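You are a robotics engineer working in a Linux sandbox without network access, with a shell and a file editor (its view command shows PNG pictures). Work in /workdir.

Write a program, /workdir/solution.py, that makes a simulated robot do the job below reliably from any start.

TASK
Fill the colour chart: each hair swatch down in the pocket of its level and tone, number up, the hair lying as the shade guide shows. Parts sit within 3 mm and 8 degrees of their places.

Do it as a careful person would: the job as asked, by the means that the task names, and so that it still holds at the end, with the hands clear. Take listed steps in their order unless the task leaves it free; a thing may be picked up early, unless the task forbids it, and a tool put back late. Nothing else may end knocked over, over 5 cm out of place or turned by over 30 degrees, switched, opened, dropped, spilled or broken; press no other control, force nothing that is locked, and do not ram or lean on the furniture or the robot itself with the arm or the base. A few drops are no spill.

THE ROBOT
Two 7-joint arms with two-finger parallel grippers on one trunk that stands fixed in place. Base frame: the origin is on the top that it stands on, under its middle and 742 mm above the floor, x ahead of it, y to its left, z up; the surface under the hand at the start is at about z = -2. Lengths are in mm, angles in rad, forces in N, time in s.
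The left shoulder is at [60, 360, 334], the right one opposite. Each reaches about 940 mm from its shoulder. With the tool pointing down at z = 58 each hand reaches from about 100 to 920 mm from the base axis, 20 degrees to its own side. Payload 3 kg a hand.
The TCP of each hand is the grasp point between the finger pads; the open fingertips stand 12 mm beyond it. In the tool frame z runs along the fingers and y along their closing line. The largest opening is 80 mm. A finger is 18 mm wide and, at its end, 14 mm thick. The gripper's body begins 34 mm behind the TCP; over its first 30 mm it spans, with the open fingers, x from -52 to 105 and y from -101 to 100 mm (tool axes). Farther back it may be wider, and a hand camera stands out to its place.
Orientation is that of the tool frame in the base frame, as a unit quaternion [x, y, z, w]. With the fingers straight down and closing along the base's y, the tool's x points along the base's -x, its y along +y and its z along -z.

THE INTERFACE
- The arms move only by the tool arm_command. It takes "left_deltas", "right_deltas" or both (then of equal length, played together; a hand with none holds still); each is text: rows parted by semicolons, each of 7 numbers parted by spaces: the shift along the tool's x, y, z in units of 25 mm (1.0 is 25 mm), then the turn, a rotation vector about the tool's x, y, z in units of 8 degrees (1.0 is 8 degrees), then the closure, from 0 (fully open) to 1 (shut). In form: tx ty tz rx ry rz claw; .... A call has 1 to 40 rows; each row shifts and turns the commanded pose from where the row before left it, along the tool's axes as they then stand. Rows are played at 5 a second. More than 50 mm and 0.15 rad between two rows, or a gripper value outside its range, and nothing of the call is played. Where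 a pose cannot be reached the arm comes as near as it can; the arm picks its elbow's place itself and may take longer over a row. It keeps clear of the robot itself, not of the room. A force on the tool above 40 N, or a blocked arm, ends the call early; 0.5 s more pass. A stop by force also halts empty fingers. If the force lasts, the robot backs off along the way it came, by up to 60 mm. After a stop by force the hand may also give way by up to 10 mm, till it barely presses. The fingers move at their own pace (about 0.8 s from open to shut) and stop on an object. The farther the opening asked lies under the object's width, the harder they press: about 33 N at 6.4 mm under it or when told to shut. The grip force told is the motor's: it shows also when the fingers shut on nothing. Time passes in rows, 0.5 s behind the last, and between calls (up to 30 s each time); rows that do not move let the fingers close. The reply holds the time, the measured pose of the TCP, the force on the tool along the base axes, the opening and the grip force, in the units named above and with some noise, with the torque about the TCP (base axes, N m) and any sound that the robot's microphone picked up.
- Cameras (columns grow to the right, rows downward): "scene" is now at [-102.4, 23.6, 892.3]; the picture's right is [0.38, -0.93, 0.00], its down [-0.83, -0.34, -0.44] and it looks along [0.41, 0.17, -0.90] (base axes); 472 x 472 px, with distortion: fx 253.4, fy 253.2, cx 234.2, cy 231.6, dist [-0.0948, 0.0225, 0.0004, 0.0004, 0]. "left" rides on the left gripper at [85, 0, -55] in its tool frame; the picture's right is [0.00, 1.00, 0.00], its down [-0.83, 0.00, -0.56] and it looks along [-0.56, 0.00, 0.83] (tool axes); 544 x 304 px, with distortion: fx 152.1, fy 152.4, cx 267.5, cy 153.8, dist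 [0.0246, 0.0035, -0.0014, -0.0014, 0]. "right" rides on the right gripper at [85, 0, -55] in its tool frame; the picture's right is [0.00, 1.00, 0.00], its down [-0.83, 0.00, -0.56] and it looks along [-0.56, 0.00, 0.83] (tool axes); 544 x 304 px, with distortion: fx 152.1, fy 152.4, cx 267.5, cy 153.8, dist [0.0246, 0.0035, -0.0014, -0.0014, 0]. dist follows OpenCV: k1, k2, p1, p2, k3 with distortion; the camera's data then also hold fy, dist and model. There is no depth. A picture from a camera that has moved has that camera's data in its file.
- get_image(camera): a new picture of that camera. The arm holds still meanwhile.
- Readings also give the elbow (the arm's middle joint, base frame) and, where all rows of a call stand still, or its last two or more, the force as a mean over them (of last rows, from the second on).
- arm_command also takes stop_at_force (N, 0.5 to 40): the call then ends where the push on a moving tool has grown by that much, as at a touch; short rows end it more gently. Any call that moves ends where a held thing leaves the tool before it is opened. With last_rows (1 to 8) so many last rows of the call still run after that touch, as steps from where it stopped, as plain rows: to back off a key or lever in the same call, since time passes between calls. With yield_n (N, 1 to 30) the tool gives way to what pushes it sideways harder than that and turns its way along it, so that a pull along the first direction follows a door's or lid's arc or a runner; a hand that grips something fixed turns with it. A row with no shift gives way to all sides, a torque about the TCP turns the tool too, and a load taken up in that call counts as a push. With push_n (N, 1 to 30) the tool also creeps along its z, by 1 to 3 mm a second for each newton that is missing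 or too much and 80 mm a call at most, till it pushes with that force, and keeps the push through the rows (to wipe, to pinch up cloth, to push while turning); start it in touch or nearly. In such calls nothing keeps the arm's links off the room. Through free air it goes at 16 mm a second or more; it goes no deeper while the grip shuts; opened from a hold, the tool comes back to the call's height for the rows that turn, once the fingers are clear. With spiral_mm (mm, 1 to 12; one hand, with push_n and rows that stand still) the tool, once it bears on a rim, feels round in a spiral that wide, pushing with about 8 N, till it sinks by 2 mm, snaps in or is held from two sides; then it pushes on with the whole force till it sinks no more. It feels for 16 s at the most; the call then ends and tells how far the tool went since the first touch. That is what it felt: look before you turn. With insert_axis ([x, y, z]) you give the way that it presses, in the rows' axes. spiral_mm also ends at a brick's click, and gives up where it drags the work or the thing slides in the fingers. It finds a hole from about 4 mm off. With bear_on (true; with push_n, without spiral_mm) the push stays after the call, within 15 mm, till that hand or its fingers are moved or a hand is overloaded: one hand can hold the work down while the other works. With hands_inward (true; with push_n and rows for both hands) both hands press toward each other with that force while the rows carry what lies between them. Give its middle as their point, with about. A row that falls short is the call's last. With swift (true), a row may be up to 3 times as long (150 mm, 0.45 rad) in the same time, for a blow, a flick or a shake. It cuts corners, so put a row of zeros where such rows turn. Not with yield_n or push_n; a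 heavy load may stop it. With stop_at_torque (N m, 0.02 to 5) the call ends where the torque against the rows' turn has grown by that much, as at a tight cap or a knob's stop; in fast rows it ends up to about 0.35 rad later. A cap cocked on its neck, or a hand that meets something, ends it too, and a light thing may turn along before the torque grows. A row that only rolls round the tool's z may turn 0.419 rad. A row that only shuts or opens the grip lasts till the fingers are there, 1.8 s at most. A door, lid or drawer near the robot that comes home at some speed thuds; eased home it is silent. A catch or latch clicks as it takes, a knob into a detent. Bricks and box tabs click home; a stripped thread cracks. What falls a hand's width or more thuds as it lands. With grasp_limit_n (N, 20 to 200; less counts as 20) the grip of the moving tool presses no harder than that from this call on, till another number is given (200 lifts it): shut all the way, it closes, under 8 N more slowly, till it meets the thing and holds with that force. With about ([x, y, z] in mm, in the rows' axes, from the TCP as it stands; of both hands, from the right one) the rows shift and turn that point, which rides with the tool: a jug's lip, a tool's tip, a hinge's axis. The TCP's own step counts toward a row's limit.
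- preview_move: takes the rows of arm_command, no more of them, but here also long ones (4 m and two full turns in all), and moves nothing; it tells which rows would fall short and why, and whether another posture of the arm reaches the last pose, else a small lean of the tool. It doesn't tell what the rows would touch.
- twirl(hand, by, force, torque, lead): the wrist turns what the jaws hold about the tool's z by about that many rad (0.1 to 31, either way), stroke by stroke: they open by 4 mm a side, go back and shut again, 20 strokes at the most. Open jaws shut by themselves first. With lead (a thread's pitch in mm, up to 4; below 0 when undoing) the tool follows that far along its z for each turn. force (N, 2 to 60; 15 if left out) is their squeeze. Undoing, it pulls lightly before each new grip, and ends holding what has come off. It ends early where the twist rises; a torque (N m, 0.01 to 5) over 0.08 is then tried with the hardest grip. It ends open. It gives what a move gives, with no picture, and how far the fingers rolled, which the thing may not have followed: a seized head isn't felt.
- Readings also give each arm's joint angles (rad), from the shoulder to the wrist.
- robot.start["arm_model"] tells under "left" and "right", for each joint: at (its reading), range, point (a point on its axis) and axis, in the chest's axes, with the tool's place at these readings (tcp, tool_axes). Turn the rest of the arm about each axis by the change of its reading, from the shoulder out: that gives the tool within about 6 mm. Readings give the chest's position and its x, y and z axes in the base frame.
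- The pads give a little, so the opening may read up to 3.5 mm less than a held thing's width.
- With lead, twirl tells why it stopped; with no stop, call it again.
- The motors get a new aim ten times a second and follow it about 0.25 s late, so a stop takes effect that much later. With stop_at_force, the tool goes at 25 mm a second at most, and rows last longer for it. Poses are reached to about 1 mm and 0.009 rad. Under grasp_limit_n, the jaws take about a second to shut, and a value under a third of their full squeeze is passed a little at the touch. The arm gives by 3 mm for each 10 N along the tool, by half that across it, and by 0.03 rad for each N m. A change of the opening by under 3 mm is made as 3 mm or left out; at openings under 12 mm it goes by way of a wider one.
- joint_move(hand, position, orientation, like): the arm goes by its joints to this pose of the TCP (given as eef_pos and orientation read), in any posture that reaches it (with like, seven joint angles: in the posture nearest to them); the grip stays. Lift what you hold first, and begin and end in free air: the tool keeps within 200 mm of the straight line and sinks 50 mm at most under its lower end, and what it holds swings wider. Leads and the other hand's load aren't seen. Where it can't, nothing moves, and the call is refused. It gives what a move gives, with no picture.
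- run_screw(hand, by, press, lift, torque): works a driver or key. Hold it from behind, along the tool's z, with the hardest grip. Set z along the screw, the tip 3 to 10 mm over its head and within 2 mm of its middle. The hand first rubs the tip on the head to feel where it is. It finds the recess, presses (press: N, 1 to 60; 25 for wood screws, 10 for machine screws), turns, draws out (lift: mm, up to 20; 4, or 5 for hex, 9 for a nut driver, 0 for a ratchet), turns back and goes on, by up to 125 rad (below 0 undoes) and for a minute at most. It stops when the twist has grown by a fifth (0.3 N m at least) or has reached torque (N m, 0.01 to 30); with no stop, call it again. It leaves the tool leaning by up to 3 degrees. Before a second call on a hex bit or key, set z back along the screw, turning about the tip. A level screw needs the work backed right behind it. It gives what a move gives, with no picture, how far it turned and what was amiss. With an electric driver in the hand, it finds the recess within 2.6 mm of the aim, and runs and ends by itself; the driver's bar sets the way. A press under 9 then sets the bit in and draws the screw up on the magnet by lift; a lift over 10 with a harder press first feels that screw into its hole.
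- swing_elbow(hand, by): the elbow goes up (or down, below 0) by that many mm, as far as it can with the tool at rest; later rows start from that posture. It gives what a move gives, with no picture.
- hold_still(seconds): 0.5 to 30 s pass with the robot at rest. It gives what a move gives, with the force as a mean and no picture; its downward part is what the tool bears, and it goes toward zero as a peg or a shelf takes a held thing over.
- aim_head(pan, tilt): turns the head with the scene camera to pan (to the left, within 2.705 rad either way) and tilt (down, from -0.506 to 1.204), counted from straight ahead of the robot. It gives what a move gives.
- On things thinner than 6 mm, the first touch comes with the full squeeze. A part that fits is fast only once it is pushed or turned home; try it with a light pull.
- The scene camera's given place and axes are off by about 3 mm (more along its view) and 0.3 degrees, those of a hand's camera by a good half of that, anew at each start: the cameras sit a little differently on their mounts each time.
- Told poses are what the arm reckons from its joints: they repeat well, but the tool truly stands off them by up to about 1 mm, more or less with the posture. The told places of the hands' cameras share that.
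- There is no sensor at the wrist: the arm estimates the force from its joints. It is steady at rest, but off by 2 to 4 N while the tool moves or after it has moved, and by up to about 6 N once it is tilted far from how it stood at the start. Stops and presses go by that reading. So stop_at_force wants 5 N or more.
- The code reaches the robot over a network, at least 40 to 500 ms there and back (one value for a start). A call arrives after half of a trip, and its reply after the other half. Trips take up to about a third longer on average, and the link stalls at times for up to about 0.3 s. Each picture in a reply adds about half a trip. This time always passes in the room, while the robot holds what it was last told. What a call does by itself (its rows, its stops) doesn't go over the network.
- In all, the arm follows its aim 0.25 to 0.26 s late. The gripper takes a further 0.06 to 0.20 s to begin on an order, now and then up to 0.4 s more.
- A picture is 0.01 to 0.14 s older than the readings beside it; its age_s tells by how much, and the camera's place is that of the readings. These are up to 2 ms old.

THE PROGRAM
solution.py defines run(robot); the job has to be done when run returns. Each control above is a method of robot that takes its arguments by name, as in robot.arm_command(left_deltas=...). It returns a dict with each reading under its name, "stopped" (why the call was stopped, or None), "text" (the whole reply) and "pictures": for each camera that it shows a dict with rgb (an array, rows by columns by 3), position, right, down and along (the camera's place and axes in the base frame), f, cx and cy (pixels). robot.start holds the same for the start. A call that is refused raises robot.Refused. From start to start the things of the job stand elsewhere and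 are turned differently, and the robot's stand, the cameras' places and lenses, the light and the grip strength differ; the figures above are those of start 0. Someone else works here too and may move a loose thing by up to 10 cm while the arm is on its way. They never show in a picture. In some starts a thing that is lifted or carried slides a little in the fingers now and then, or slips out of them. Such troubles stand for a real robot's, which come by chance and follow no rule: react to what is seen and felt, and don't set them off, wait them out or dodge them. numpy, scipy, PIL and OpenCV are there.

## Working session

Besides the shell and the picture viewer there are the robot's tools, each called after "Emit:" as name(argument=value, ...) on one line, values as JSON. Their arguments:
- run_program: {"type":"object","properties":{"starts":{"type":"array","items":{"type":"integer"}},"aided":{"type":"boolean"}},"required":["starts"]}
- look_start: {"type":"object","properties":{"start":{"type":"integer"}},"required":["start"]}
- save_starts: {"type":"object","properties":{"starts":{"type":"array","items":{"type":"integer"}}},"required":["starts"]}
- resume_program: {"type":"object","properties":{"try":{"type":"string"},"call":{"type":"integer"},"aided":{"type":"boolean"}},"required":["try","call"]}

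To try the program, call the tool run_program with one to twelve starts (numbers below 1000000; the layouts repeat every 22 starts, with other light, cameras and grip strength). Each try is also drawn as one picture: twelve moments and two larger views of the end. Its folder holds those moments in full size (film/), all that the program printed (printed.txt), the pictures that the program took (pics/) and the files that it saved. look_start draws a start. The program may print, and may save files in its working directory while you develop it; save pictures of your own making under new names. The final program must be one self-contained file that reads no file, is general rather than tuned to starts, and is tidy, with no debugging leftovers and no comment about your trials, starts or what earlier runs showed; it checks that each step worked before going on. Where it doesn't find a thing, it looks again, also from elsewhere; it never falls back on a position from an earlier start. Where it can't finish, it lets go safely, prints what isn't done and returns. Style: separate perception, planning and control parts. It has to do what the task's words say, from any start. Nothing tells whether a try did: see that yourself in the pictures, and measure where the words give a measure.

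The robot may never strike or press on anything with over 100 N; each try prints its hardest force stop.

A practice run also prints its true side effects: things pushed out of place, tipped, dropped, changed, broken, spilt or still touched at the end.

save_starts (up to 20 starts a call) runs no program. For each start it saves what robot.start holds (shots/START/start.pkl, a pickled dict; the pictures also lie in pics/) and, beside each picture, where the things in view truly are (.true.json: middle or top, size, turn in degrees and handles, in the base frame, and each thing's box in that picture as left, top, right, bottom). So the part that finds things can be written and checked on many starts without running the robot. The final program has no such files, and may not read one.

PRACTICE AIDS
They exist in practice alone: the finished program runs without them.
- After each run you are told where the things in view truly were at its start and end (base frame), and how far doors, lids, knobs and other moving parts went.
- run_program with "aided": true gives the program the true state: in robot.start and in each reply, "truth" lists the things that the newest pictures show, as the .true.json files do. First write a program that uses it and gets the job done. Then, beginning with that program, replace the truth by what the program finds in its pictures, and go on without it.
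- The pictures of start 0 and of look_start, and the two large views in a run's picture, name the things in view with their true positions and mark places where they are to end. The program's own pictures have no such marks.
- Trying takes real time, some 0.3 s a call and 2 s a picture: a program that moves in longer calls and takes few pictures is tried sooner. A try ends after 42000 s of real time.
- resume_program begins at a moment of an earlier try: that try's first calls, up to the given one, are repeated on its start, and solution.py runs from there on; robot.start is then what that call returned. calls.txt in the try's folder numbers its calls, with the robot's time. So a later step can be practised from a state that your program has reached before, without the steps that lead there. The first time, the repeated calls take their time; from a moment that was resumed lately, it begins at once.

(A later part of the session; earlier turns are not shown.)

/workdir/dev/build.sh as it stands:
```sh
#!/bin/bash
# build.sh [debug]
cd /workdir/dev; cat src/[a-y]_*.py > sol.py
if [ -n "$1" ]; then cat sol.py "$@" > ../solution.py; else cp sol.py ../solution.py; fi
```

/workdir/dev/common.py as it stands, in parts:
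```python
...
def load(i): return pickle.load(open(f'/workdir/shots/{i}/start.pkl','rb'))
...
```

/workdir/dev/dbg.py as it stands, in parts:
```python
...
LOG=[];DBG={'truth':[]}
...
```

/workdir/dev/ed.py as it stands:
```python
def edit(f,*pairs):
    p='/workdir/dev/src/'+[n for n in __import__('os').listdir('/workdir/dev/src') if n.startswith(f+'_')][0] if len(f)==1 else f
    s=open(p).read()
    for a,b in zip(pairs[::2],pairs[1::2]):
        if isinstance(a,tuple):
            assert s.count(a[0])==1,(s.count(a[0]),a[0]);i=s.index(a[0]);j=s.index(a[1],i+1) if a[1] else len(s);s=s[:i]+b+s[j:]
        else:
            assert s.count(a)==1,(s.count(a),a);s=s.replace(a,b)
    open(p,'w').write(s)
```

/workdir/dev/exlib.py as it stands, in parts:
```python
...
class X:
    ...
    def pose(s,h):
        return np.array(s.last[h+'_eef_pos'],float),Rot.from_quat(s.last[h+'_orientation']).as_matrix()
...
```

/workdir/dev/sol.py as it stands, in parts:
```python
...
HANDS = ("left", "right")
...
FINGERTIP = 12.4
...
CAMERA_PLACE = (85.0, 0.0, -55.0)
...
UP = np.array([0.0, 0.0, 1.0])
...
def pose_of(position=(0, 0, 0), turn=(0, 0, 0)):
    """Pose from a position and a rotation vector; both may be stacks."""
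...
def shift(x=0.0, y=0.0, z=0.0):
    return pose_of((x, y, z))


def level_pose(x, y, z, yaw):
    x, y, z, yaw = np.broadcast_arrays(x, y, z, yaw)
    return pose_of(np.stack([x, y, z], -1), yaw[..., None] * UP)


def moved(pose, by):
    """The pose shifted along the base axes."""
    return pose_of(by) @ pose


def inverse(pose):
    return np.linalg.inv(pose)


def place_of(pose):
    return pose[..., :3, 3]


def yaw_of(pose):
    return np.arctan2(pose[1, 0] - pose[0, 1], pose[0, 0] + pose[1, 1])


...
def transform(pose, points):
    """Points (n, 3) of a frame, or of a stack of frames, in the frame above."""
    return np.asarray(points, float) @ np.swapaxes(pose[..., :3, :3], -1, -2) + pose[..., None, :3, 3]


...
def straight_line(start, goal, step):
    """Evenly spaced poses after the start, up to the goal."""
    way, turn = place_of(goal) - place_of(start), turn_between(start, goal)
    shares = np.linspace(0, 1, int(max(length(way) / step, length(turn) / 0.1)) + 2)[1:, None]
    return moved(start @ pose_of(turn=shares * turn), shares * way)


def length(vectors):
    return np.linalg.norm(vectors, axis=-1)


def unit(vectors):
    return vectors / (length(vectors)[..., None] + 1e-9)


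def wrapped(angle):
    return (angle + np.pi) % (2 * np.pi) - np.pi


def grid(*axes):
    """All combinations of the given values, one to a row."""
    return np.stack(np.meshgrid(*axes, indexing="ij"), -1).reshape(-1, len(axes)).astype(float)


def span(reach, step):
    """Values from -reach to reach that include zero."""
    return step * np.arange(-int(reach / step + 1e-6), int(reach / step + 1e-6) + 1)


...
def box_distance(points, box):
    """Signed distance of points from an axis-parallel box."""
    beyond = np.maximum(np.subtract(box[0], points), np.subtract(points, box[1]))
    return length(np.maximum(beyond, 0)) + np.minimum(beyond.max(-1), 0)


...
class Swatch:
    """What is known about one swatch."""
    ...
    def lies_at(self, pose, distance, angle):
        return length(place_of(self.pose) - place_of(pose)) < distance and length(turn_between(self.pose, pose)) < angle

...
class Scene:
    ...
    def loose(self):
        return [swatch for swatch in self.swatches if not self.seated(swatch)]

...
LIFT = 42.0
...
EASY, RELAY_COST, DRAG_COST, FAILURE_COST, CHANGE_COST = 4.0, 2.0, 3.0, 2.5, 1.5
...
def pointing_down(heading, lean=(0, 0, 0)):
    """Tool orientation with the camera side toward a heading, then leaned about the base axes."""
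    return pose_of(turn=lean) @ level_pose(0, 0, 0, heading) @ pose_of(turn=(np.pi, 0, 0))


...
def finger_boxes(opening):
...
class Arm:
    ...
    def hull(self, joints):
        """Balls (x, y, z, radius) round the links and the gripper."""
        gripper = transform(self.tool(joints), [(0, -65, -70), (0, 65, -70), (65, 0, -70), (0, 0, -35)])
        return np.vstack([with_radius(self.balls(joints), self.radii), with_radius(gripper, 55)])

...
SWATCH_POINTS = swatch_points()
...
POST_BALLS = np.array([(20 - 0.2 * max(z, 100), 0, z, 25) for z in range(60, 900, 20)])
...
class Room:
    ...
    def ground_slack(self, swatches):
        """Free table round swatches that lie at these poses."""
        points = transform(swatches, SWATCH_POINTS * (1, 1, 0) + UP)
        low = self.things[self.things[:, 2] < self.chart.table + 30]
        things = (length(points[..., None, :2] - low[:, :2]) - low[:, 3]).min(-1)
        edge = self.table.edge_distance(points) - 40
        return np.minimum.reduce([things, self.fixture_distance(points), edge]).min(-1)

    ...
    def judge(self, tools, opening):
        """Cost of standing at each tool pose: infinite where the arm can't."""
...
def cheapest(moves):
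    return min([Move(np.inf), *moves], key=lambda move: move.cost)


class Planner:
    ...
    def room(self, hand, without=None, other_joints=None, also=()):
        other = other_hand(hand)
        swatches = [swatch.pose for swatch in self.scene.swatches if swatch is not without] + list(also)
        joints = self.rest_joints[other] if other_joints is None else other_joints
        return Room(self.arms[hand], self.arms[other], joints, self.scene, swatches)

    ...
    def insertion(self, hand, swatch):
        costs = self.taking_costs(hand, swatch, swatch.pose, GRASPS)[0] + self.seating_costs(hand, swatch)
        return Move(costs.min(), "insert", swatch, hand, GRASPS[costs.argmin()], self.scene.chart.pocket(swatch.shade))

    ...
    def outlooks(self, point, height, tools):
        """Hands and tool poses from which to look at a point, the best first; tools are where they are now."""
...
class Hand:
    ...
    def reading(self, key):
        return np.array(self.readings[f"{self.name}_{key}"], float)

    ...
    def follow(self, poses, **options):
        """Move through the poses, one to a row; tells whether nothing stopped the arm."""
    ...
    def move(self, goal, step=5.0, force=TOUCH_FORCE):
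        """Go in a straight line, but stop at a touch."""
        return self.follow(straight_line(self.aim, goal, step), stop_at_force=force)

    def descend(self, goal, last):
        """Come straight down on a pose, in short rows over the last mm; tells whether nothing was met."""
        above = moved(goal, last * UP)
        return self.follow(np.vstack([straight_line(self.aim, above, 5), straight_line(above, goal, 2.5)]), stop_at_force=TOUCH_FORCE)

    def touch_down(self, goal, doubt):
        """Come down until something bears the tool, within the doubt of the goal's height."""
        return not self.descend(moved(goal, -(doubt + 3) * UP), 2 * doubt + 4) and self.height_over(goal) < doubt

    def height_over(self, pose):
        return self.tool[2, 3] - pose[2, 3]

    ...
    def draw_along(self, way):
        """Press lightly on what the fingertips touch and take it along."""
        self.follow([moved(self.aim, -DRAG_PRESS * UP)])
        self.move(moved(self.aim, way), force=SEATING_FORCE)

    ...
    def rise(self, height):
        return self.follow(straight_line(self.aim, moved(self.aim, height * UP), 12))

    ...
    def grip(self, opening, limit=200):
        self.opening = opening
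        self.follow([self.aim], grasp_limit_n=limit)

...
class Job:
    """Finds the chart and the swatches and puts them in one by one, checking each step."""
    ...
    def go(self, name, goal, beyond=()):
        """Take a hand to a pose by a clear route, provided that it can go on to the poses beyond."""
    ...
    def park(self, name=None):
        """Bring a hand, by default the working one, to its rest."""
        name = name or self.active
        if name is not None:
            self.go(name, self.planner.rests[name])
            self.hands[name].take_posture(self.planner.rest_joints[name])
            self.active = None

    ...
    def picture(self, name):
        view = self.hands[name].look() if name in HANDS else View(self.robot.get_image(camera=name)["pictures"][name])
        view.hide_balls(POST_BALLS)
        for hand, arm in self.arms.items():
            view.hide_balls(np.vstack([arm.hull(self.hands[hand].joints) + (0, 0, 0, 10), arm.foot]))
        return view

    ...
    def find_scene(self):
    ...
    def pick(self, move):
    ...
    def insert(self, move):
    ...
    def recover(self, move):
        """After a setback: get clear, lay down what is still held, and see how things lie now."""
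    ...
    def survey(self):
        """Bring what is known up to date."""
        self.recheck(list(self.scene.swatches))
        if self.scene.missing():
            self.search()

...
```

```bash
cd /workdir/dev; python - <<'E'
from ed import edit
edit('c',
('    def outlooks(self','        choices = []'),
'''    def outlooks(self, point, height, tools, earlier=()):
        """Hands and tool poses from which to look at a point, the best first.

        tools are where the hands are now; the direction is to differ from those of earlier views.
        """
        sideways = (0, -height - 40, height + 40) if earlier else (0,)
        heading, pitch, ahead, aside, far = grid(np.arange(12) * np.pi / 6, span(0.6, 0.3), (65, 20), sideways, (1, 1.4)).T
        poses = moved(pointing_down(heading), point) @ pose_of(turn=pitch[:, None] * (0, 1, 0))
        poses = poses @ pose_of(-np.column_stack([ahead, aside, height * far]))
        directions = unit(transform(poses, [CAMERA_PLACE])[:, 0] - point)
        poor = 4 * (1 - directions[:, 2]) + 2 * (far - 1) + abs(pitch)
        for view in earlier:
            poor += 6 * np.exp(-(length(directions - unit(place_of(view.pose) - point)) / 0.7) ** 2)
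        poor[place_of(poses)[:, 2] < point[2] + LIFT] = np.inf
''',
'other = other_arm.hull(other_joints)\n        self.robot = np.vstack([POST_BALLS, other_arm.foot, other])','self.robot = np.vstack([POST_BALLS, other_arm.foot, other_arm.hull(other_joints)])',
'foot = [(0, 0, z, 72) for z in range(30, 300, 30)]','foot = [(0, 0, z, 79) for z in range(15, 300, 30)]',
)
E
cat > ex9.py <<'E'


def true_list(job,name):
    job.picture(name);return [t for t in DBG['truth'] if t['name']=='hair swatch']
def nearest(T,p): return min(T,key=lambda t:length(np.array(t['centre'][:2])-p[:2]))
def tpose(t): return level_pose(*t['centre'][:2],t['centre'][2]-9,np.radians(t['yaw']))@shift(0,20)
def slides(job,rng):
    sc,pl=job.scene,job.planner;job.park()
    for c in ('scene','left','right'):
        for t in true_list(job,c):
            P=tpose(t);P[2,3]=sc.chart.table
            if not any(s.lies_at(P,5,4) for s in sc.swatches): sc.swatches.append(Swatch(P,np.eye(16)[len(sc.swatches)%16]))
    bad=set();n=0
    for _ in range(3000):
        if n>=40: break
        sw=max([s for s in sc.swatches if s not in bad and 280<s.pose[0,3]<520],key=lambda s:pl.room('left',s).ground_slack(s.pose[None])[0]+rng.uniform(0,5))
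        name='left' if sw.pose[1,3]>0 else 'right';hand=job.hands[name];room=pl.room(name,sw)
        kind='push' if n%5<2 else 'drag';side=rng.choice([0,1,-1]);op=80*abs(side)
        h=np.pi+rng.uniform(-1.2,1.2)
        if kind=='push': pitch=rng.choice([0,-15,-24,20,35]);a=h+rng.choice([-1,1])*np.pi/2+rng.uniform(-.45,.45)
        else: pitch=rng.choice([0,0,-15,-26,-26,-35,15,30,44]);a=rng.uniform(0,6.283)
        d=np.array([np.cos(a),np.sin(a),0]);p=np.radians(pitch)
        if room.ground_slack(moved(sw.pose,np.arange(10,90,10)[:,None]*d)).min()<22: continue
        tip=pointing_down(h)@pose_of(turn=(0,p,0))@shift(9*np.sign(p),-side*46,-FINGERTIP)
        if kind=='drag': tool=moved(tip,place_of(sw.pose)+18*UP-3*d);way=70*d
        else:
            tip=pointing_down(h)@pose_of(turn=(0,p,0))@shift(0,-side*46,-6);tip=moved(tip,(2+6.4*np.cos(p)+9*abs(np.sin(p)))*UP)
            back=np.arange(10,80.);tools=moved(tip,place_of(sw.pose)-back[:,None]*d)
            loc=transform(inverse(tools),transform(sw.pose,SWATCH_POINTS));gap=np.min([box_distance(loc,b).min(1) for b in finger_boxes(op)],0)
            i=np.argmax(gap>3);tool=tools[i];way=(back[i]-17+70)*d
            if gap[i]<=3: continue
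        if np.isinf(room.judge(np.array([tool,moved(tool,LIFT*UP),moved(tool,way/2),moved(tool,way)]),op)).any(): continue
        n+=1;hand.opening=op
        try: job.go(name,moved(tool,LIFT*UP),[tool])
        except Setback: continue
        hand.grip(op);mode=''
        if kind=='drag':
            ok=hand.touch_down(tool,5);dz=hand.height_over(tool);mode=rng.choice(['pos','push'])
            if mode=='pos': hand.draw_along(way)
            else: hand.follow(straight_line(hand.aim,moved(hand.aim,way),5),push_n=8,insert_axis=(-hand.aim[2,:3]).tolist(),stop_at_force=15)
        else:
            ok=hand.descend(tool,18);dz=hand.height_over(tool)
            if ok: hand.move(moved(hand.aim,way))
        st=hand.readings['stopped'];F=hand.reading('ft_force');dz2=hand.height_over(tool);went=(place_of(hand.tool)-place_of(tool))@d-length(way)+70
        c=transform(sw.pose,[(0,-20,0)])[0]+40*d
        t1=nearest(true_list(job,name) or [dict(centre=[0,0,0])],c);hand.rise(70);t2=nearest(true_list(job,name),c);P=tpose(t2);P[2,3]=sc.chart.table
        m=place_of(P)-place_of(sw.pose)
        print('R',kind,mode,'side %d p%d dir/tool %d dir/sw %d'%(side,pitch,np.degrees(wrapped(a-h)),np.degrees(wrapped(a-yaw_of(sw.pose)))),'ok' if ok else 'NO','dz %.1f %.1f went %d moved %d %d turn %d tilt %d %d F %.0f %.0f'%(dz,dz2,went,m@d,np.cross(d,m)[2],np.degrees(wrapped(yaw_of(P)-yaw_of(sw.pose))),t1.get('tilt',0),t2.get('tilt',0),F@d,F[2]),'STOPPED' if st else '')
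        sw.pose=P
        if t2.get('tilt',0)>5: bad.add(sw);sc.swatches.append(Swatch(moved(P,35*UP),sw.evidence));bad.add(sc.swatches[-1])
def drops(job,rng):
    sc,pl=job.scene,job.planner;job.survey();done=set();k=0
    for _ in range(22):
        m=cheapest([pl.insertion(h,s) for h in HANDS for s in sc.loose() if s not in done])
        if m.cost>EASY: break
        k+=1;hand=job.hands[m.hand]
        try:
            if k<=5: job.insert(m);continue
            job.pick(m);room=pl.room(m.hand)
            for _ in range(200):
                x=rng.uniform(-100,100) if k%4 else rng.choice([-1,1])*rng.uniform(100,260)
                P=sc.chart.pose@level_pose(x,rng.uniform(-140,110),LIFT,rng.normal(0,.8));T=P@inverse(job.held)
                if all(length((place_of(s.pose)-place_of(P))[:2])>75 for s in done) and np.isfinite(room.judge(T[None],20)[0]): break
            T=T@pose_of(turn=rng.normal(0,.12,3))
            job.go(m.hand,T);hand.grip(26);job.held=None;hand.rise(50);hand.grip(80)
            t=nearest(true_list(job,m.hand),transform(P,[(0,-20,0)])[0]);print('R drop',t)
            for dz in (0,10):
                s=Swatch(moved(tpose(t),dz*UP),m.swatch.evidence);sc.swatches.append(s);done.add(s)
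            views=[];point=np.r_[t['centre'][:2]+rng.normal(0,10,2),sc.chart.table+25]
            for j in range(5):
                for name,tool in pl.outlooks(point,75,{m.hand:hand.tool},views):
                    try: job.go(name,tool)
                    except Setback: continue
                    views.append(job.picture(name));LOG[-1]['notes'].append(('drop',k,point,t,m.swatch.shade,[(s.pose,s.shade) for s in sc.swatches if s not in done]));break
        except Setback as e:
            print('Setback',e);done.add(m.swatch);job.recover(m)
def _run(robot):
    job=Job(robot);job.find_scene();key=round(robot.start['pictures']['scene']['position'][0],1)
    rng=np.random.default_rng(int(abs(key)*10))
    (slides if key in SLIDES else drops)(job,rng)
E
python - <<'E'
from common import *
K={i:round(load(i)['pictures']['scene']['position'][0],1) for i in (4,16,21,3,12,18,2)};print(K)
open('ex9.py','a').write('SLIDES=%s\n'%[float(K[i]) for i in (4,16,21)])
E
./build.sh dbg.py ex9.py; python -c "import sys;sys.path.insert(0,'..');import solution"
```

```text
{4: np.float64(-104.1), 16: np.float64(-97.9), 21: np.float64(-93.5), 3: np.float64(-98.1), 12: np.float64(-100.2), 18: np.float64(-96.5), 2: np.float64(-98.0)}
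```

Emit:
run_program(starts=[4,16,21,3,12,18,2], aided=true)

```text
start 4: the program ran to its end; ended at 556 s after 375 calls; force stops 3, the hardest at 67 N; side effects: none; picture: runs/015_start4/film.png
truly, at the start (base frame, mm): hair swatch middle [519.0, -273.0, 4.0], turned 116.0 degrees; hair swatch middle [444.0, -196.0, 4.0], turned -47.0 degrees; hair swatch middle [401.0, 339.0, 4.0], turned 28.0 degrees; hair swatch middle [339.0, -255.0, 4.0], turned -1.0 degrees; hair swatch middle [439.0, 241.0, 4.0], turned 58.0 degrees; hair swatch middle [415.0, -291.0, 4.0], turned 32.0 degrees; hair swatch middle [145.0, -14.0, 4.0], turned 63.0 degrees; hair swatch middle [169.0, 113.0, 4.0], turned 19.0 degrees; hair swatch middle [260.0, 292.0, 4.0], turned -52.0 degrees; hair swatch middle [552.0, 148.0, 4.0], turned 84.0 degrees; hair swatch middle [151.0, -93.0, 4.0], turned -55.0 degrees; hair swatch middle [524.0, 234.0, 4.0], turned -66.0 degrees; hair swatch middle [235.0, -221.0, 4.0], turned 145.0 degrees; hair swatch middle [254.0, 168.0, 4.0], turned -128.0 degrees; hair swatch middle [297.0, -416.0, 4.0], turned -166.0 degrees; hair swatch middle [588.0, 299.0, 4.0], turned 72.0 degrees
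truly, at the end (base frame, mm): hair swatch middle [506.0, -295.0, 4.0], turned 115.0 degrees; hair swatch middle [421.0, -278.0, 4.0], turned -41.0 degrees; hair swatch middle [253.0, 495.0, 4.0], turned -35.0 degrees; hair swatch middle [420.0, -338.0, 4.0], turned -71.0 degrees; hair swatch middle [439.0, 241.0, 4.0], turned 58.0 degrees; hair swatch middle [339.0, -492.0, 4.0], turned 96.0 degrees; hair swatch middle [145.0, -14.0, 4.0], turned 63.0 degrees; hair swatch middle [169.0, 113.0, 4.0], turned 19.0 degrees; hair swatch middle [260.0, 292.0, 4.0], turned -52.0 degrees; hair swatch middle [552.0, 148.0, 4.0], turned 84.0 degrees; hair swatch middle [151.0, -93.0, 4.0], turned -55.0 degrees; hair swatch middle [524.0, 234.0, 4.0], turned -66.0 degrees; hair swatch middle [235.0, -221.0, 4.0], turned 145.0 degrees; hair swatch middle [254.0, 168.0, 4.0], turned -128.0 degrees; hair swatch middle [534.0, -324.0, 4.0], turned -110.0 degrees; hair swatch middle [587.0, 297.0, 4.0], turned 85.0 degrees
urn 15 tilt 0 0 F 0 1 
 519.0    STOP #351 stopped in row 13 (right hand): the force on the tool changed by as much as was asked; the commanded pose now lies on the row's li [444.0, -342.2, 28.3] [-0.1, -2.2, 0.3] 79.4
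R drag pos side -1 p30 dir/tool -8 dir/sw 115 ok dz 0.3 -0.5 went 68 moved 68 -1 turn 0 tilt 0 0 F -1 4 
 531.7    STOP #360 stopped in row 13 (right hand): the force on the tool changed by as much as was asked; the commanded pose now lies on the row's li [413.8, -411.7, 25.5] [-0.3, 0.1, 1.0] 0.0
R drag pos side 0 p0 dir/tool 35 dir/sw 104 ok dz 0.3 0.3 went 68 moved 69 0 turn 0 tilt 0 0 F -1 6 
 541.2    posture right [ 347.6 -435.2   93.4] -0.48 -> 0.398 0.0 
 546.7    STOP #370 stopped in row 13 (right hand): the force on the tool changed by as much as was asked; the commanded pose now lies on the row's li [348.3, -432.5, 28.1] [-2.4, 1.1, 2.3] 0.0
 550.7    STOP #372 stopped in row 15 (right hand): the force on the tool changed by as much as was asked; the commanded pose now lies on the row's li [320.9, -489.3, 28.1] [-1.5, 1.2, 5.8] 0.0
R drag pos side 0 p-26 dir/tool 35 dir/sw 149 ok dz 0.2 0.2 went 63 moved 62 1 turn 0 tilt 0 0 F -0 6 STOPPED
cpu 17 pics 87
....................................................................................................................................................................................................................................................................................................................................................................................................................................................................................................................................................................................................................................................................................................................................................................................................................................................................................................................................................................................................................................................................................................................................................................................................................................................................................................................................................

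start 16: the program ran to its end; ended at 643 s after 366 calls; force stops 1, the hardest at 48 N; side effects: none; picture: runs/015_start16/film.png
truly, at the start (base frame, mm): hair swatch middle [500.0, -89.0, 5.0], turned 141.0 degrees; hair swatch middle [397.0, -135.0, 5.0], turned 60.0 degrees; hair swatch middle [301.0, 398.0, 5.0], turned -140.0 degrees; hair swatch middle [189.0, -283.0, 5.0], turned -96.0 degrees; hair swatch middle [415.0, 508.0, 5.0], turned -169.0 degrees; hair swatch middle [208.0, -183.0, 5.0], turned 53.0 degrees; hair swatch middle [465.0, -200.0, 5.0], turned 88.0 degrees; hair swatch middle [557.0, 274.0, 5.0], turned 71.0 degrees; hair swatch middle [370.0, 391.0, 5.0], turned 9.0 degrees; hair swatch middle [146.0, 239.0, 5.0], turned 162.0 degrees; hair swatch middle [325.0, -346.0, 5.0], turned 20.0 degrees; hair swatch middle [311.0, -90.0, 5.0], turned 114.0 degrees; hair swatch middle [471.0, 274.0, 5.0], turned 4.0 degrees; hair swatch middle [167.0, -13.0, 5.0], turned -36.0 degrees; hair swatch middle [371.0, 292.0, 5.0], turned -78.0 degrees; shade guide middle [700.0, 65.0, 129.0], turned -94.0 degrees
truly, at the end (base frame, mm): hair swatch middle [500.0, -89.0, 5.0], turned 141.0 degrees; hair swatch middle [545.0, -238.0, 5.0], turned 53.0 degrees; hair swatch middle [301.0, 398.0, 5.0], turned -140.0 degrees; hair swatch middle [189.0, -283.0, 5.0], turned -96.0 degrees; hair swatch middle [546.0, 468.0, 5.0], turned -167.0 degrees; hair swatch middle [208.0, -183.0, 5.0], turned 53.0 degrees; hair swatch middle [331.0, -260.0, 5.0], turned 68.0 degrees; hair swatch middle [557.0, 274.0, 5.0], turned 71.0 degrees; hair swatch middle [370.0, 391.0, 5.0], turned 9.0 degrees; hair swatch middle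 [146.0, 239.0, 5.0], turned 162.0 degrees; hair swatch middle [285.0, -189.0, 5.0], turned 25.0 degrees; hair swatch middle [311.0, -90.0, 5.0], turned 114.0 degrees; hair swatch middle [422.0, 538.0, 5.0], turned -10.0 degrees; hair swatch middle [167.0, -13.0, 5.0], turned -36.0 degrees; hair swatch middle [382.0, 305.0, 5.0], turned -5.0 degrees
manded pose now lies on the row's lin [405.7, 524.3, 28.8] [-0.2, 0.3, -2.9] 80.0
 612.5    STOP #347 stopped in row 8 (left hand): the force on the tool passed its limit at 48 N (the readings are from after the stop); the commanded [386.2, 502.8, 28.6] [-1.0, 2.1, -2.8] 80.0
R drag pos side 1 p15 dir/tool 3 dir/sw -121 ok dz 0.7 0.5 went 27 moved 31 1 turn 0 tilt 0 0 F -1 -3 STOPPED
 621.4    STOP #354 stopped in row 12 (left hand): the force on the tool changed by as much as was asked; the commanded pose now lies on the row's lin [354.2, 536.6, 29.7] [-0.1, 0.7, -1.7] 0.0
 624.6    STOP #355 stopped in row 3 (left hand): the force on the tool changed by as much as was asked; the commanded pose now lies on the row's line [360.2, 532.6, 29.9] [-1.9, 0.0, -2.2] 0.0
R drag push side 0 p44 dir/tool 125 dir/sw -31 ok dz 0.7 0.9 went 6 moved 11 0 turn 0 tilt 0 0 F -1 -2 STOPPED
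 632.6    STOP #362 stopped in row 12 (left hand): the force on the tool changed by as much as was asked; the commanded pose now lies on the row's lin [373.9, 479.9, 26.6] [0.6, -0.5, -0.2] 79.4
R drag push side 1 p0 dir/tool -170 dir/sw 35 ok dz 0.4 0.1 went 69 moved 69 2 turn 0 tilt 0 0 F -3 9 
cpu 18 pics 87
....................................................................................................................................................................................................................................................................................................................................................................................................................................................................................................................................................................................................................................................................................................................................................................................................................................................................................................................................................................................................................................................................................................................................................................................................................................................................................................................................................

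start 21: the program ran to its end; ended at 558 s after 368 calls; force stops 3, the hardest at 48 N; side effects: none; picture: runs/015_start21/film.png
truly, at the start (base frame, mm): hair swatch middle [230.0, -222.0, 2.0], turned -147.0 degrees; hair swatch middle [342.0, -266.0, 2.0], turned 12.0 degrees; hair swatch middle [264.0, 273.0, 2.0], turned 75.0 degrees; hair swatch middle [436.0, -282.0, 2.0], turned 112.0 degrees; hair swatch middle [362.0, 355.0, 2.0], turned 51.0 degrees; hair swatch middle [322.0, -195.0, 2.0], turned 142.0 degrees; hair swatch middle [457.0, -405.0, 2.0], turned -80.0 degrees; hair swatch middle [345.0, 181.0, 2.0], turned -143.0 degrees; hair swatch middle [221.0, 193.0, 2.0], turned -163.0 degrees; hair swatch middle [517.0, 159.0, 2.0], turned -107.0 degrees; hair swatch middle [534.0, -366.0, 2.0], turned -20.0 degrees; hair swatch middle [128.0, 256.0, 2.0], turned -69.0 degrees; hair swatch middle [365.0, -372.0, 2.0], turned 66.0 degrees; hair swatch middle [385.0, 267.0, 2.0], turned -119.0 degrees; hair swatch middle [398.0, -196.0, 2.0], turned -51.0 degrees; hair swatch middle [116.0, 37.0, 2.0], turned -114.0 degrees
truly, at the end (base frame, mm): hair swatch middle [230.0, -222.0, 2.0], turned -147.0 degrees; hair swatch middle [342.0, -266.0, 2.0], turned 12.0 degrees; hair swatch middle [264.0, 273.0, 2.0], turned 75.0 degrees; hair swatch middle [549.0, -247.0, 2.0], turned 180.0 degrees; hair swatch middle [285.0, 412.0, 2.0], turned 44.0 degrees; hair swatch middle [322.0, -195.0, 2.0], turned 142.0 degrees; hair swatch middle [350.0, -583.0, 2.0], turned 174.0 degrees; hair swatch middle [337.0, 215.0, 2.0], turned -120.0 degrees; hair swatch middle [221.0, 193.0, 2.0], turned -163.0 degrees; hair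 swatch middle [517.0, 159.0, 2.0], turned -107.0 degrees; hair swatch middle [534.0, -366.0, 2.0], turned -20.0 degrees; hair swatch middle [128.0, 256.0, 2.0], turned -69.0 degrees; hair swatch middle [274.0, -443.0, 2.0], turned 20.0 degrees; hair swatch middle [479.0, 215.0, 2.0], turned -124.0 degrees; hair swatch middle [398.0, -196.0, 2.0], turned -51.0 degrees; hair swatch middle [116.0, 37.0, 2.0], turned -114.0 degrees
urn -1 tilt 0 0 F -1 4 
 497.0    posture left [367.4 393.5 493.9] -0.103 -> -0.01 -0.0 
R push  side 0 p35 dir/tool 73 dir/sw -58 ok dz 0.8 1.3 went 68 moved 74 3 turn -45 tilt 0 0 F 0 0 
R push  side -1 p0 dir/tool 96 dir/sw 38 ok dz 0.7 1.2 went 70 moved 65 -21 turn -62 tilt 0 0 F -0 0 
 526.8    STOP #348 stopped in row 13 (right hand): the force on the tool changed by as much as was asked; the commanded pose now lies on the row's li [407.5, -517.6, 22.7] [-1.2, 1.2, 0.6] 0.0
R drag push side 0 p0 dir/tool 35 dir/sw 61 ok dz 0.3 0.1 went 69 moved 68 0 turn 0 tilt 0 0 F -3 7 
 537.7    STOP #356 stopped in row 12 (right hand): the force on the tool changed by as much as was asked; the commanded pose now lies on the row's li [385.6, -619.9, 22.7] [1.0, 0.0, 1.5] 80.0
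R drag push side 1 p0 dir/tool -39 dir/sw -11 ok dz 0.3 0.3 went 68 moved 68 0 turn 0 tilt 0 0 F -2 8 
 549.8    STOP #364 stopped in row 12 (right hand): the force on the tool changed by as much as was asked; the commanded pose now lies on the row's li [268.6, -585.6, 24.8] [-1.5, -0.2, 0.7] 80.0
R drag push side 1 p15 dir/tool 166 dir/sw 138 ok dz 0.5 -0.1 went 70 moved 68 1 turn 0 tilt 0 0 F -3 7 
cpu 18 pics 83
....................................................................................................................................................................................................................................................................................................................................................................................................................................................................................................................................................................................................................................................................................................................................................................................................................................................................................................................................................................................................................................................................................................................................................................................................................................................................................................................................................

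start 3: the program ran to its end; ended at 784 s after 421 calls; force stops 0; side effects: none; picture: runs/015_start3/film.png
truly, at the start (base frame, mm): hair swatch middle [249.0, -299.0, 4.0], turned -73.0 degrees; hair swatch middle [519.0, -182.0, 4.0], turned 148.0 degrees; hair swatch middle [294.0, 261.0, 4.0], turned -15.0 degrees; hair swatch middle [405.0, -241.0, 4.0], turned -160.0 degrees; hair swatch middle [164.0, 143.0, 4.0], turned -10.0 degrees; hair swatch middle [415.0, -377.0, 4.0], turned 8.0 degrees; hair swatch middle [412.0, 222.0, 4.0], turned 109.0 degrees; hair swatch middle [235.0, 166.0, 4.0], turned 177.0 degrees; hair swatch middle [386.0, 337.0, 4.0], turned -112.0 degrees; hair swatch middle [491.0, -298.0, 4.0], turned -70.0 degrees; hair swatch middle [116.0, 224.0, 4.0], turned -172.0 degrees; hair swatch middle [310.0, -229.0, 4.0], turned 26.0 degrees; hair swatch middle [484.0, 256.0, 4.0], turned 108.0 degrees; hair swatch middle [328.0, -423.0, 4.0], turned -29.0 degrees; hair swatch middle [258.0, 373.0, 4.0], turned -23.0 degrees; shade guide middle [670.0, 15.0, 128.0], turned -84.0 degrees
truly, at the end (base frame, mm): hair swatch middle [344.0, -225.0, -1.0], turned 177.0 degrees; hair swatch middle [384.0, 211.0, 4.0], turned -77.0 degrees; hair swatch middle [467.0, -45.0, 14.0], turned -83.0 degrees; hair swatch middle [441.0, 80.0, 9.0], turned 120.0 degrees; hair swatch middle [388.0, 37.0, 14.0], turned -82.0 degrees; hair swatch middle [225.0, -449.0, 4.0], turned 19.0 degrees; hair swatch middle [338.0, 54.0, 16.0], turned -16.0 degrees; hair swatch middle [404.0, -100.0, 14.0], turned -84.0 degrees; hair swatch middle [268.0, -79.0, 16.0], turned -51.0 degrees; hair swatch middle [325.0,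 -17.0, 14.0], turned -83.0 degrees; hair swatch middle [362.0, -27.0, 16.0], turned -142.0 degrees; hair swatch middle [445.0, -53.0, 16.0], turned 53.0 degrees; hair swatch middle [298.0, 56.0, 16.0], turned 8.0 degrees; hair swatch middle [256.0, -24.0, 14.0], turned -83.0 degrees; hair swatch middle [364.0, 83.0, 14.0], turned -129.0 degrees; hair swatch middle [258.0, 373.0, 4.0], turned -23.0 degrees
566.0    read 8.3(0.98/1.1/0.8) 0.5s
R drop {'name': 'hair swatch', 'centre': [338.0, 54.0, 16.0], 'size': [25.0, 56.0, 18.0], 'yaw': -16.0, 'tilt': 5, 'foot_top_z': [5.0, 28.0]}
 590.7    posture right [430.  127.9  94.3] -0.466 -> 0.028 0.0 
 622.2    posture right [ 369.  -391.1  492.6] -0.073 -> -0.007 0.0 
 630.4    read 8.6(0.99/1.4/1.7) 4.1(1.00/2.3/8.1) 1.0s
 634.1    read 4.1(0.99/1.1/1.8) 0.3s
R drop {'name': 'hair swatch', 'centre': [344.0, -225.0, -1.0], 'size': [25.0, 56.0, 18.0], 'yaw': 177.0, 'tilt': 159, 'foot_top_z': [-20.0, 17.0]}
 652.9    posture left [ 399.1 -235.3   94.5] 0.648 -> 0.0 0.0 
 679.9    read 8.6(0.99/1.0/0.7) 0.6s
 687.8    posture left [ 336.9 -406.9   56.2] 0.59 -> 0.086 0.07 
R drop {'name': 'hair swatch', 'centre': [441.0, 80.0, 9.0], 'size': [25.0, 56.0, 18.0], 'yaw': 120.0, 'tilt': 159, 'foot_top_z': [-10.0, 27.0]}
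 730.2    posture left [369.3 391.4 493.7] 0.33 -> -0.003 -0.0 
 739.3    read 10.4(0.98/1.0/0.8) 0.6s
R drop {'name': 'hair swatch', 'centre': [404.0, -100.0, 14.0], 'size': [25.0, 56.0, 18.0], 'yaw': -84.0, 'tilt': 0, 'foot_top_z': [5.0, 23.0]}
 775.4    posture right [ 415.4 -217.8   96.6] 1.143 -> 0.028 0.02 
cpu 94 pics 106
....................................................................................................................................................................................................................................................................................................................................................................................................................................................................................................................................................................................................................................................................................................................................................................................................................................................................................................................................................................................................................................................................................................................................................................................................................................................................................................................................................

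start 12: the program ran to its end; ended at 661 s after 430 calls; force stops 0; side effects: none; picture: runs/015_start12/film.png
truly, at the start (base frame, mm): hair swatch middle [302.0, 21.0, 8.0], turned -76.0 degrees; hair swatch middle [268.0, -58.0, 8.0], turned 21.0 degrees; hair swatch middle [263.0, -162.0, 8.0], turned 147.0 degrees; hair swatch middle [398.0, 522.0, 8.0], turned 160.0 degrees; hair swatch middle [456.0, -60.0, 8.0], turned -51.0 degrees; hair swatch middle [341.0, -204.0, 8.0], turned 8.0 degrees; hair swatch middle [559.0, 553.0, 8.0], turned 57.0 degrees; hair swatch middle [494.0, 506.0, 8.0], turned -157.0 degrees; hair swatch middle [341.0, 406.0, 8.0], turned -79.0 degrees; hair swatch middle [389.0, -30.0, 8.0], turned -166.0 degrees; hair swatch middle [507.0, -126.0, 8.0], turned 13.0 degrees; hair swatch middle [443.0, 451.0, 8.0], turned -166.0 degrees; hair swatch middle [478.0, 37.0, 8.0], turned 89.0 degrees; hair swatch middle [268.0, 456.0, 8.0], turned -176.0 degrees; shade guide middle [679.0, 239.0, 132.0], turned -84.0 degrees
truly, at the end (base frame, mm): hair swatch middle [452.0, 272.0, 18.0], turned -84.0 degrees; hair swatch middle [457.0, 225.0, 18.0], turned -82.0 degrees; hair swatch middle [94.0, 532.0, 8.0], turned 9.0 degrees; hair swatch middle [429.0, 225.0, 20.0], turned 75.0 degrees; hair swatch middle [211.0, 26.0, 8.0], turned -39.0 degrees; hair swatch middle [388.0, 219.0, 18.0], turned -84.0 degrees; hair swatch middle [409.0, 68.0, 9.0], turned -68.0 degrees; hair swatch middle [263.0, 55.0, 8.0], turned -95.0 degrees; hair swatch middle [415.0, 367.0, 10.0], turned -165.0 degrees; hair swatch middle [318.0, 297.0, 20.0], turned 3.0 degrees; hair swatch middle [335.0, 231.0, 18.0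], turned 113.0 degrees; hair swatch middle [236.0, 546.0, 8.0], turned -171.0 degrees; hair swatch middle [246.0, 251.0, 18.0], turned -87.0 degrees; hair swatch middle [273.0, 250.0, 31.0], turned -73.0 degrees; hair swatch middle [255.0, 159.0, 18.0], turned -84.0 degrees; hair swatch middle [268.0, 456.0, 8.0], turned -176.0 degrees
], 'size': [25.0, 56.0, 18.0], 'yaw': -84.0, 'tilt': 0, 'foot_top_z': [9.0, 27.0]}
 493.1    read 4.3(0.99/2.6/7.2) 6.6(0.98/1.5/1.8) 6.4(0.96/1.1/0.6) 10.6(0.95/0.9/0.3) 2.0s
 496.7    read 4.3(0.98/1.3/2.5) 0.4s
R drop {'name': 'hair swatch', 'centre': [263.0, 55.0, 8.0], 'size': [25.0, 56.0, 18.0], 'yaw': -95.0, 'tilt': 0, 'foot_top_z': [-1.0, 17.0]}
 533.5    posture left [265.9  82.   97.7] -0.515 -> -0.515 0.03 
 539.8    posture left [408.  401.1  65.5] -0.979 -> 0.005 0.01 
 543.1    read 6.4(0.98/1.8/2.7) 6.6(0.96/1.3/0.9) 1.6s
 546.1    read 6.4(0.98/1.5/1.6) 0.9s
R drop {'name': 'hair swatch', 'centre': [318.0, 297.0, 20.0], 'size': [25.0, 56.0, 18.0], 'yaw': 3.0, 'tilt': 90, 'foot_top_z': [6.0, 34.0]}
 583.4    read 6.6(0.98/1.4/1.1) 4.4(0.99/1.7/5.4) 1.5s
 586.0    read 4.4(0.99/1.4/3.5) 0.4s
R drop {'name': 'hair swatch', 'centre': [415.0, 367.0, 10.0], 'size': [25.0, 56.0, 18.0], 'yaw': -165.0, 'tilt': 90, 'foot_top_z': [-4.0, 24.0]}
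 626.1    read 6.6(0.98/1.8/2.4) 1.4s
 628.7    read 6.6(0.98/1.5/1.4) 0.5s
R drop {'name': 'hair swatch', 'centre': [246.0, 251.0, 18.0], 'size': [25.0, 56.0, 18.0], 'yaw': -87.0, 'tilt': 0, 'foot_top_z': [9.0, 27.0]}
cpu 102 pics 104
....................................................................................................................................................................................................................................................................................................................................................................................................................................................................................................................................................................................................................................................................................................................................................................................................................................................................................................................................................................................................................................................................................................................................................................................................................................................................................................................................................

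start 18: the program ran to its end; ended at 704 s after 438 calls; force stops 0; side effects: none; picture: runs/015_start18/film.png
truly, at the start (base frame, mm): hair swatch middle [556.0, -135.0, 4.0], turned -90.0 degrees; hair swatch middle [151.0, -52.0, 4.0], turned -12.0 degrees; hair swatch middle [617.0, 443.0, 4.0], turned 96.0 degrees; hair swatch middle [413.0, -261.0, 4.0], turned 159.0 degrees; hair swatch middle [247.0, -62.0, 4.0], turned 166.0 degrees; hair swatch middle [344.0, -190.0, 4.0], turned 64.0 degrees; hair swatch middle [411.0, 435.0, 4.0], turned 173.0 degrees; hair swatch middle [515.0, 325.0, 4.0], turned -169.0 degrees; hair swatch middle [485.0, 533.0, 4.0], turned -2.0 degrees; hair swatch middle [542.0, -20.0, 4.0], turned 115.0 degrees; hair swatch middle [307.0, 322.0, 4.0], turned 80.0 degrees; hair swatch middle [350.0, -85.0, 4.0], turned -112.0 degrees; hair swatch middle [232.0, 401.0, 4.0], turned 102.0 degrees; hair swatch middle [227.0, -154.0, 4.0], turned 52.0 degrees; hair swatch middle [443.0, 301.0, 4.0], turned -75.0 degrees; shade guide middle [699.0, 148.0, 127.0], turned -90.0 degrees
truly, at the end (base frame, mm): hair swatch middle [476.0, 174.0, 14.0], turned -89.0 degrees; hair swatch middle [151.0, -52.0, 4.0], turned -12.0 degrees; hair swatch middle [322.0, -45.0, -1.0], turned 108.0 degrees; hair swatch middle [249.0, 176.0, 14.0], turned -43.0 degrees; hair swatch middle [476.0, 111.0, 16.0], turned 6.0 degrees; hair swatch middle [408.0, 81.0, 14.0], turned -89.0 degrees; hair swatch middle [350.0, 343.0, 4.0], turned -133.0 degrees; hair swatch middle [515.0, 325.0, 4.0], turned -169.0 degrees; hair swatch middle [288.0, -14.0, 10.0], turned -20.0 degrees; hair swatch middle [542.0, -20.0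, 4.0], turned 115.0 degrees; hair swatch middle [357.0, 193.0, 16.0], turned -176.0 degrees; hair swatch middle [269.0, 169.0, 14.0], turned -88.0 degrees; hair swatch middle [345.0, 87.0, 19.0], turned 47.0 degrees; hair swatch middle [384.0, 49.0, 16.0], turned 124.0 degrees; shade guide middle [699.0, 148.0, 127.0], turned -90.0 degrees
0, 'foot_top_z': [-5.0, 13.0]}
 581.1    posture left [368.3 390.6 493.5] 0.166 -> 0.002 -0.0 
 587.8    read 8.4(0.99/2.0/3.9) 2.1s
 591.8    read 8.4(0.98/1.1/0.8) 0.6s
 591.8    STOP #371 stopped in row 14 (right hand): the force on the tool changed by as much as was asked; the commanded pose now lies on the row's li [524.2, -27.4, 16.2] [0.5, -0.2, 1.3] 32.5
Setback the fingers met something at 8.4
 597.7 #372 look [524. -29.  -6.] 0
 599.4    read 8.4(0.99/1.7/2.9) 6.3(0.91/1.0/0.4) 1.5s
 599.4    posture right [579.7   3.   76.8] 0.307 -> 0.01 0.0 
 608.2    read 10.4(0.99/1.1/1.1) 10.3(0.99/2.2/5.3) 1.3s
R drop {'name': 'hair swatch', 'centre': [357.0, 193.0, 16.0], 'size': [25.0, 56.0, 18.0], 'yaw': -176.0, 'tilt': 18, 'foot_top_z': [4.0, 29.0]}
 651.4    posture right [ 368.  -392.   493.8] 0.168 -> -0.007 0.0 
 659.4    read 8.1(0.99/2.0/3.6) 1.4s
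 662.3    read 8.1(0.98/1.7/2.1) 0.5s
R drop {'name': 'hair swatch', 'centre': [384.0, 49.0, 16.0], 'size': [25.0, 56.0, 18.0], 'yaw': 124.0, 'tilt': 90, 'foot_top_z': [2.0, 30.0]}
 686.7    posture left [491.3 123.2  94.3] -0.658 -> -0.003 0.0 
 697.6    posture left [317.2 -41.6  96.5] -0.394 -> -0.45 -0.48 
cpu 102 pics 106
....................................................................................................................................................................................................................................................................................................................................................................................................................................................................................................................................................................................................................................................................................................................................................................................................................................................................................................................................................................................................................................................................................................................................................................................................................................................................................................................................................

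start 2: the program ran to its end; ended at 672 s after 434 calls; force stops 0; side effects: none; picture: runs/015_start2/film.png
truly, at the start (base frame, mm): hair swatch middle [295.0, -269.0, 4.0], turned 77.0 degrees; hair swatch middle [112.0, -211.0, 4.0], turned -12.0 degrees; hair swatch middle [356.0, 333.0, 4.0], turned 78.0 degrees; hair swatch middle [430.0, -184.0, 4.0], turned -148.0 degrees; hair swatch middle [517.0, 187.0, 4.0], turned -98.0 degrees; hair swatch middle [171.0, -126.0, 4.0], turned -59.0 degrees; hair swatch middle [508.0, -171.0, 4.0], turned 114.0 degrees; hair swatch middle [218.0, 177.0, 4.0], turned -32.0 degrees; hair swatch middle [588.0, 199.0, 4.0], turned -171.0 degrees; hair swatch middle [366.0, 224.0, 4.0], turned -31.0 degrees; hair swatch middle [507.0, -280.0, 4.0], turned 145.0 degrees; hair swatch middle [503.0, 410.0, 4.0], turned -178.0 degrees; hair swatch middle [341.0, -204.0, 4.0], turned 106.0 degrees; hair swatch middle [521.0, 335.0, 4.0], turned 66.0 degrees; hair swatch middle [385.0, -355.0, 4.0], turned 138.0 degrees; hair swatch middle [346.0, 420.0, 4.0], turned 83.0 degrees
truly, at the end (base frame, mm): hair swatch middle [506.0, 53.0, 14.0], turned -99.0 degrees; hair swatch middle [112.0, -211.0, 4.0], turned -12.0 degrees; hair swatch middle [329.0, -32.0, 17.0], turned -68.0 degrees; hair swatch middle [482.0, -83.0, 14.0], turned -98.0 degrees; hair swatch middle [438.0, 65.0, 14.0], turned -100.0 degrees; hair swatch middle [403.0, -84.0, 19.0], turned -123.0 degrees; hair swatch middle [477.0, 88.0, 14.0], turned -120.0 degrees; hair swatch middle [340.0, -179.0, 4.0], turned -91.0 degrees; hair swatch middle [588.0, 199.0, 4.0], turned -171.0 degrees; hair swatch middle [460.0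, 14.0, 16.0], turned -158.0 degrees; hair swatch middle [286.0, 75.0, 17.0], turned -67.0 degrees; hair swatch middle [346.0, -59.0, 14.0], turned -100.0 degrees; hair swatch middle [339.0, -208.0, 4.0], turned 102.0 degrees; hair swatch middle [252.0, -69.0, 17.0], turned -167.0 degrees; hair swatch middle [443.0, -212.0, 4.0], turned -126.0 degrees; hair swatch middle [468.0, -63.0, 18.0], turned 24.0 degrees
 'foot_top_z': [5.0, 30.0]}
 483.3    read 6.6(0.99/3.0/3.9) 1.3s
 486.3    read 6.6(0.97/1.5/1.3) 0.3s
R drop {'name': 'hair swatch', 'centre': [252.0, -69.0, 17.0], 'size': [25.0, 56.0, 18.0], 'yaw': -167.0, 'tilt': 90, 'foot_top_z': [3.0, 31.0]}
 532.6    read 8.6(0.97/1.9/2.3) 0.9s
 534.7    read 8.6(0.97/1.5/1.4) 0.4s
R drop {'name': 'hair swatch', 'centre': [443.0, -212.0, 4.0], 'size': [25.0, 56.0, 18.0], 'yaw': -126.0, 'tilt': 0, 'foot_top_z': [-5.0, 14.0]}
 571.1    read 8.3(0.98/3.1/3.9) 10.4(0.95/1.4/1.3) 8.6(0.98/1.9/3.0) 1.8s
 574.8    read 8.3(0.97/1.5/1.6) 0.4s
R drop {'name': 'hair swatch', 'centre': [477.0, 88.0, 14.0], 'size': [25.0, 56.0, 18.0], 'yaw': -120.0, 'tilt': 0, 'foot_top_z': [5.0, 24.0]}
 616.6    read 10.6(0.98/1.7/3.4) 0.6s
 616.6 #397 look [326. 423.  -6.] 0
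 625.3    read 10.6(0.95/1.6/1.8) 1.6s
Setback 10.6 isn't where it was thought to be
 627.9 #401 look [326. 423.  -6.] 0
 629.0    read 10.6(0.95/1.6/1.8) 1.7s
 634.7    read 10.6(0.99/3.1/5.3) 1.3s
 637.8    read 10.6(0.96/1.5/1.9) 0.4s
R drop {'name': 'hair swatch', 'centre': [482.0, -83.0, 14.0], 'size': [25.0, 56.0, 18.0], 'yaw': -98.0, 'tilt': 0, 'foot_top_z': [5.0, 24.0]}
cpu 106 pics 111
....................................................................................................................................................................................................................................................................................................................................................................................................................................................................................................................................................................................................................................................................................................................................................................................................................................................................................................................................................................................................................................................................................................................................................................................................................................................................................................................................................
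```

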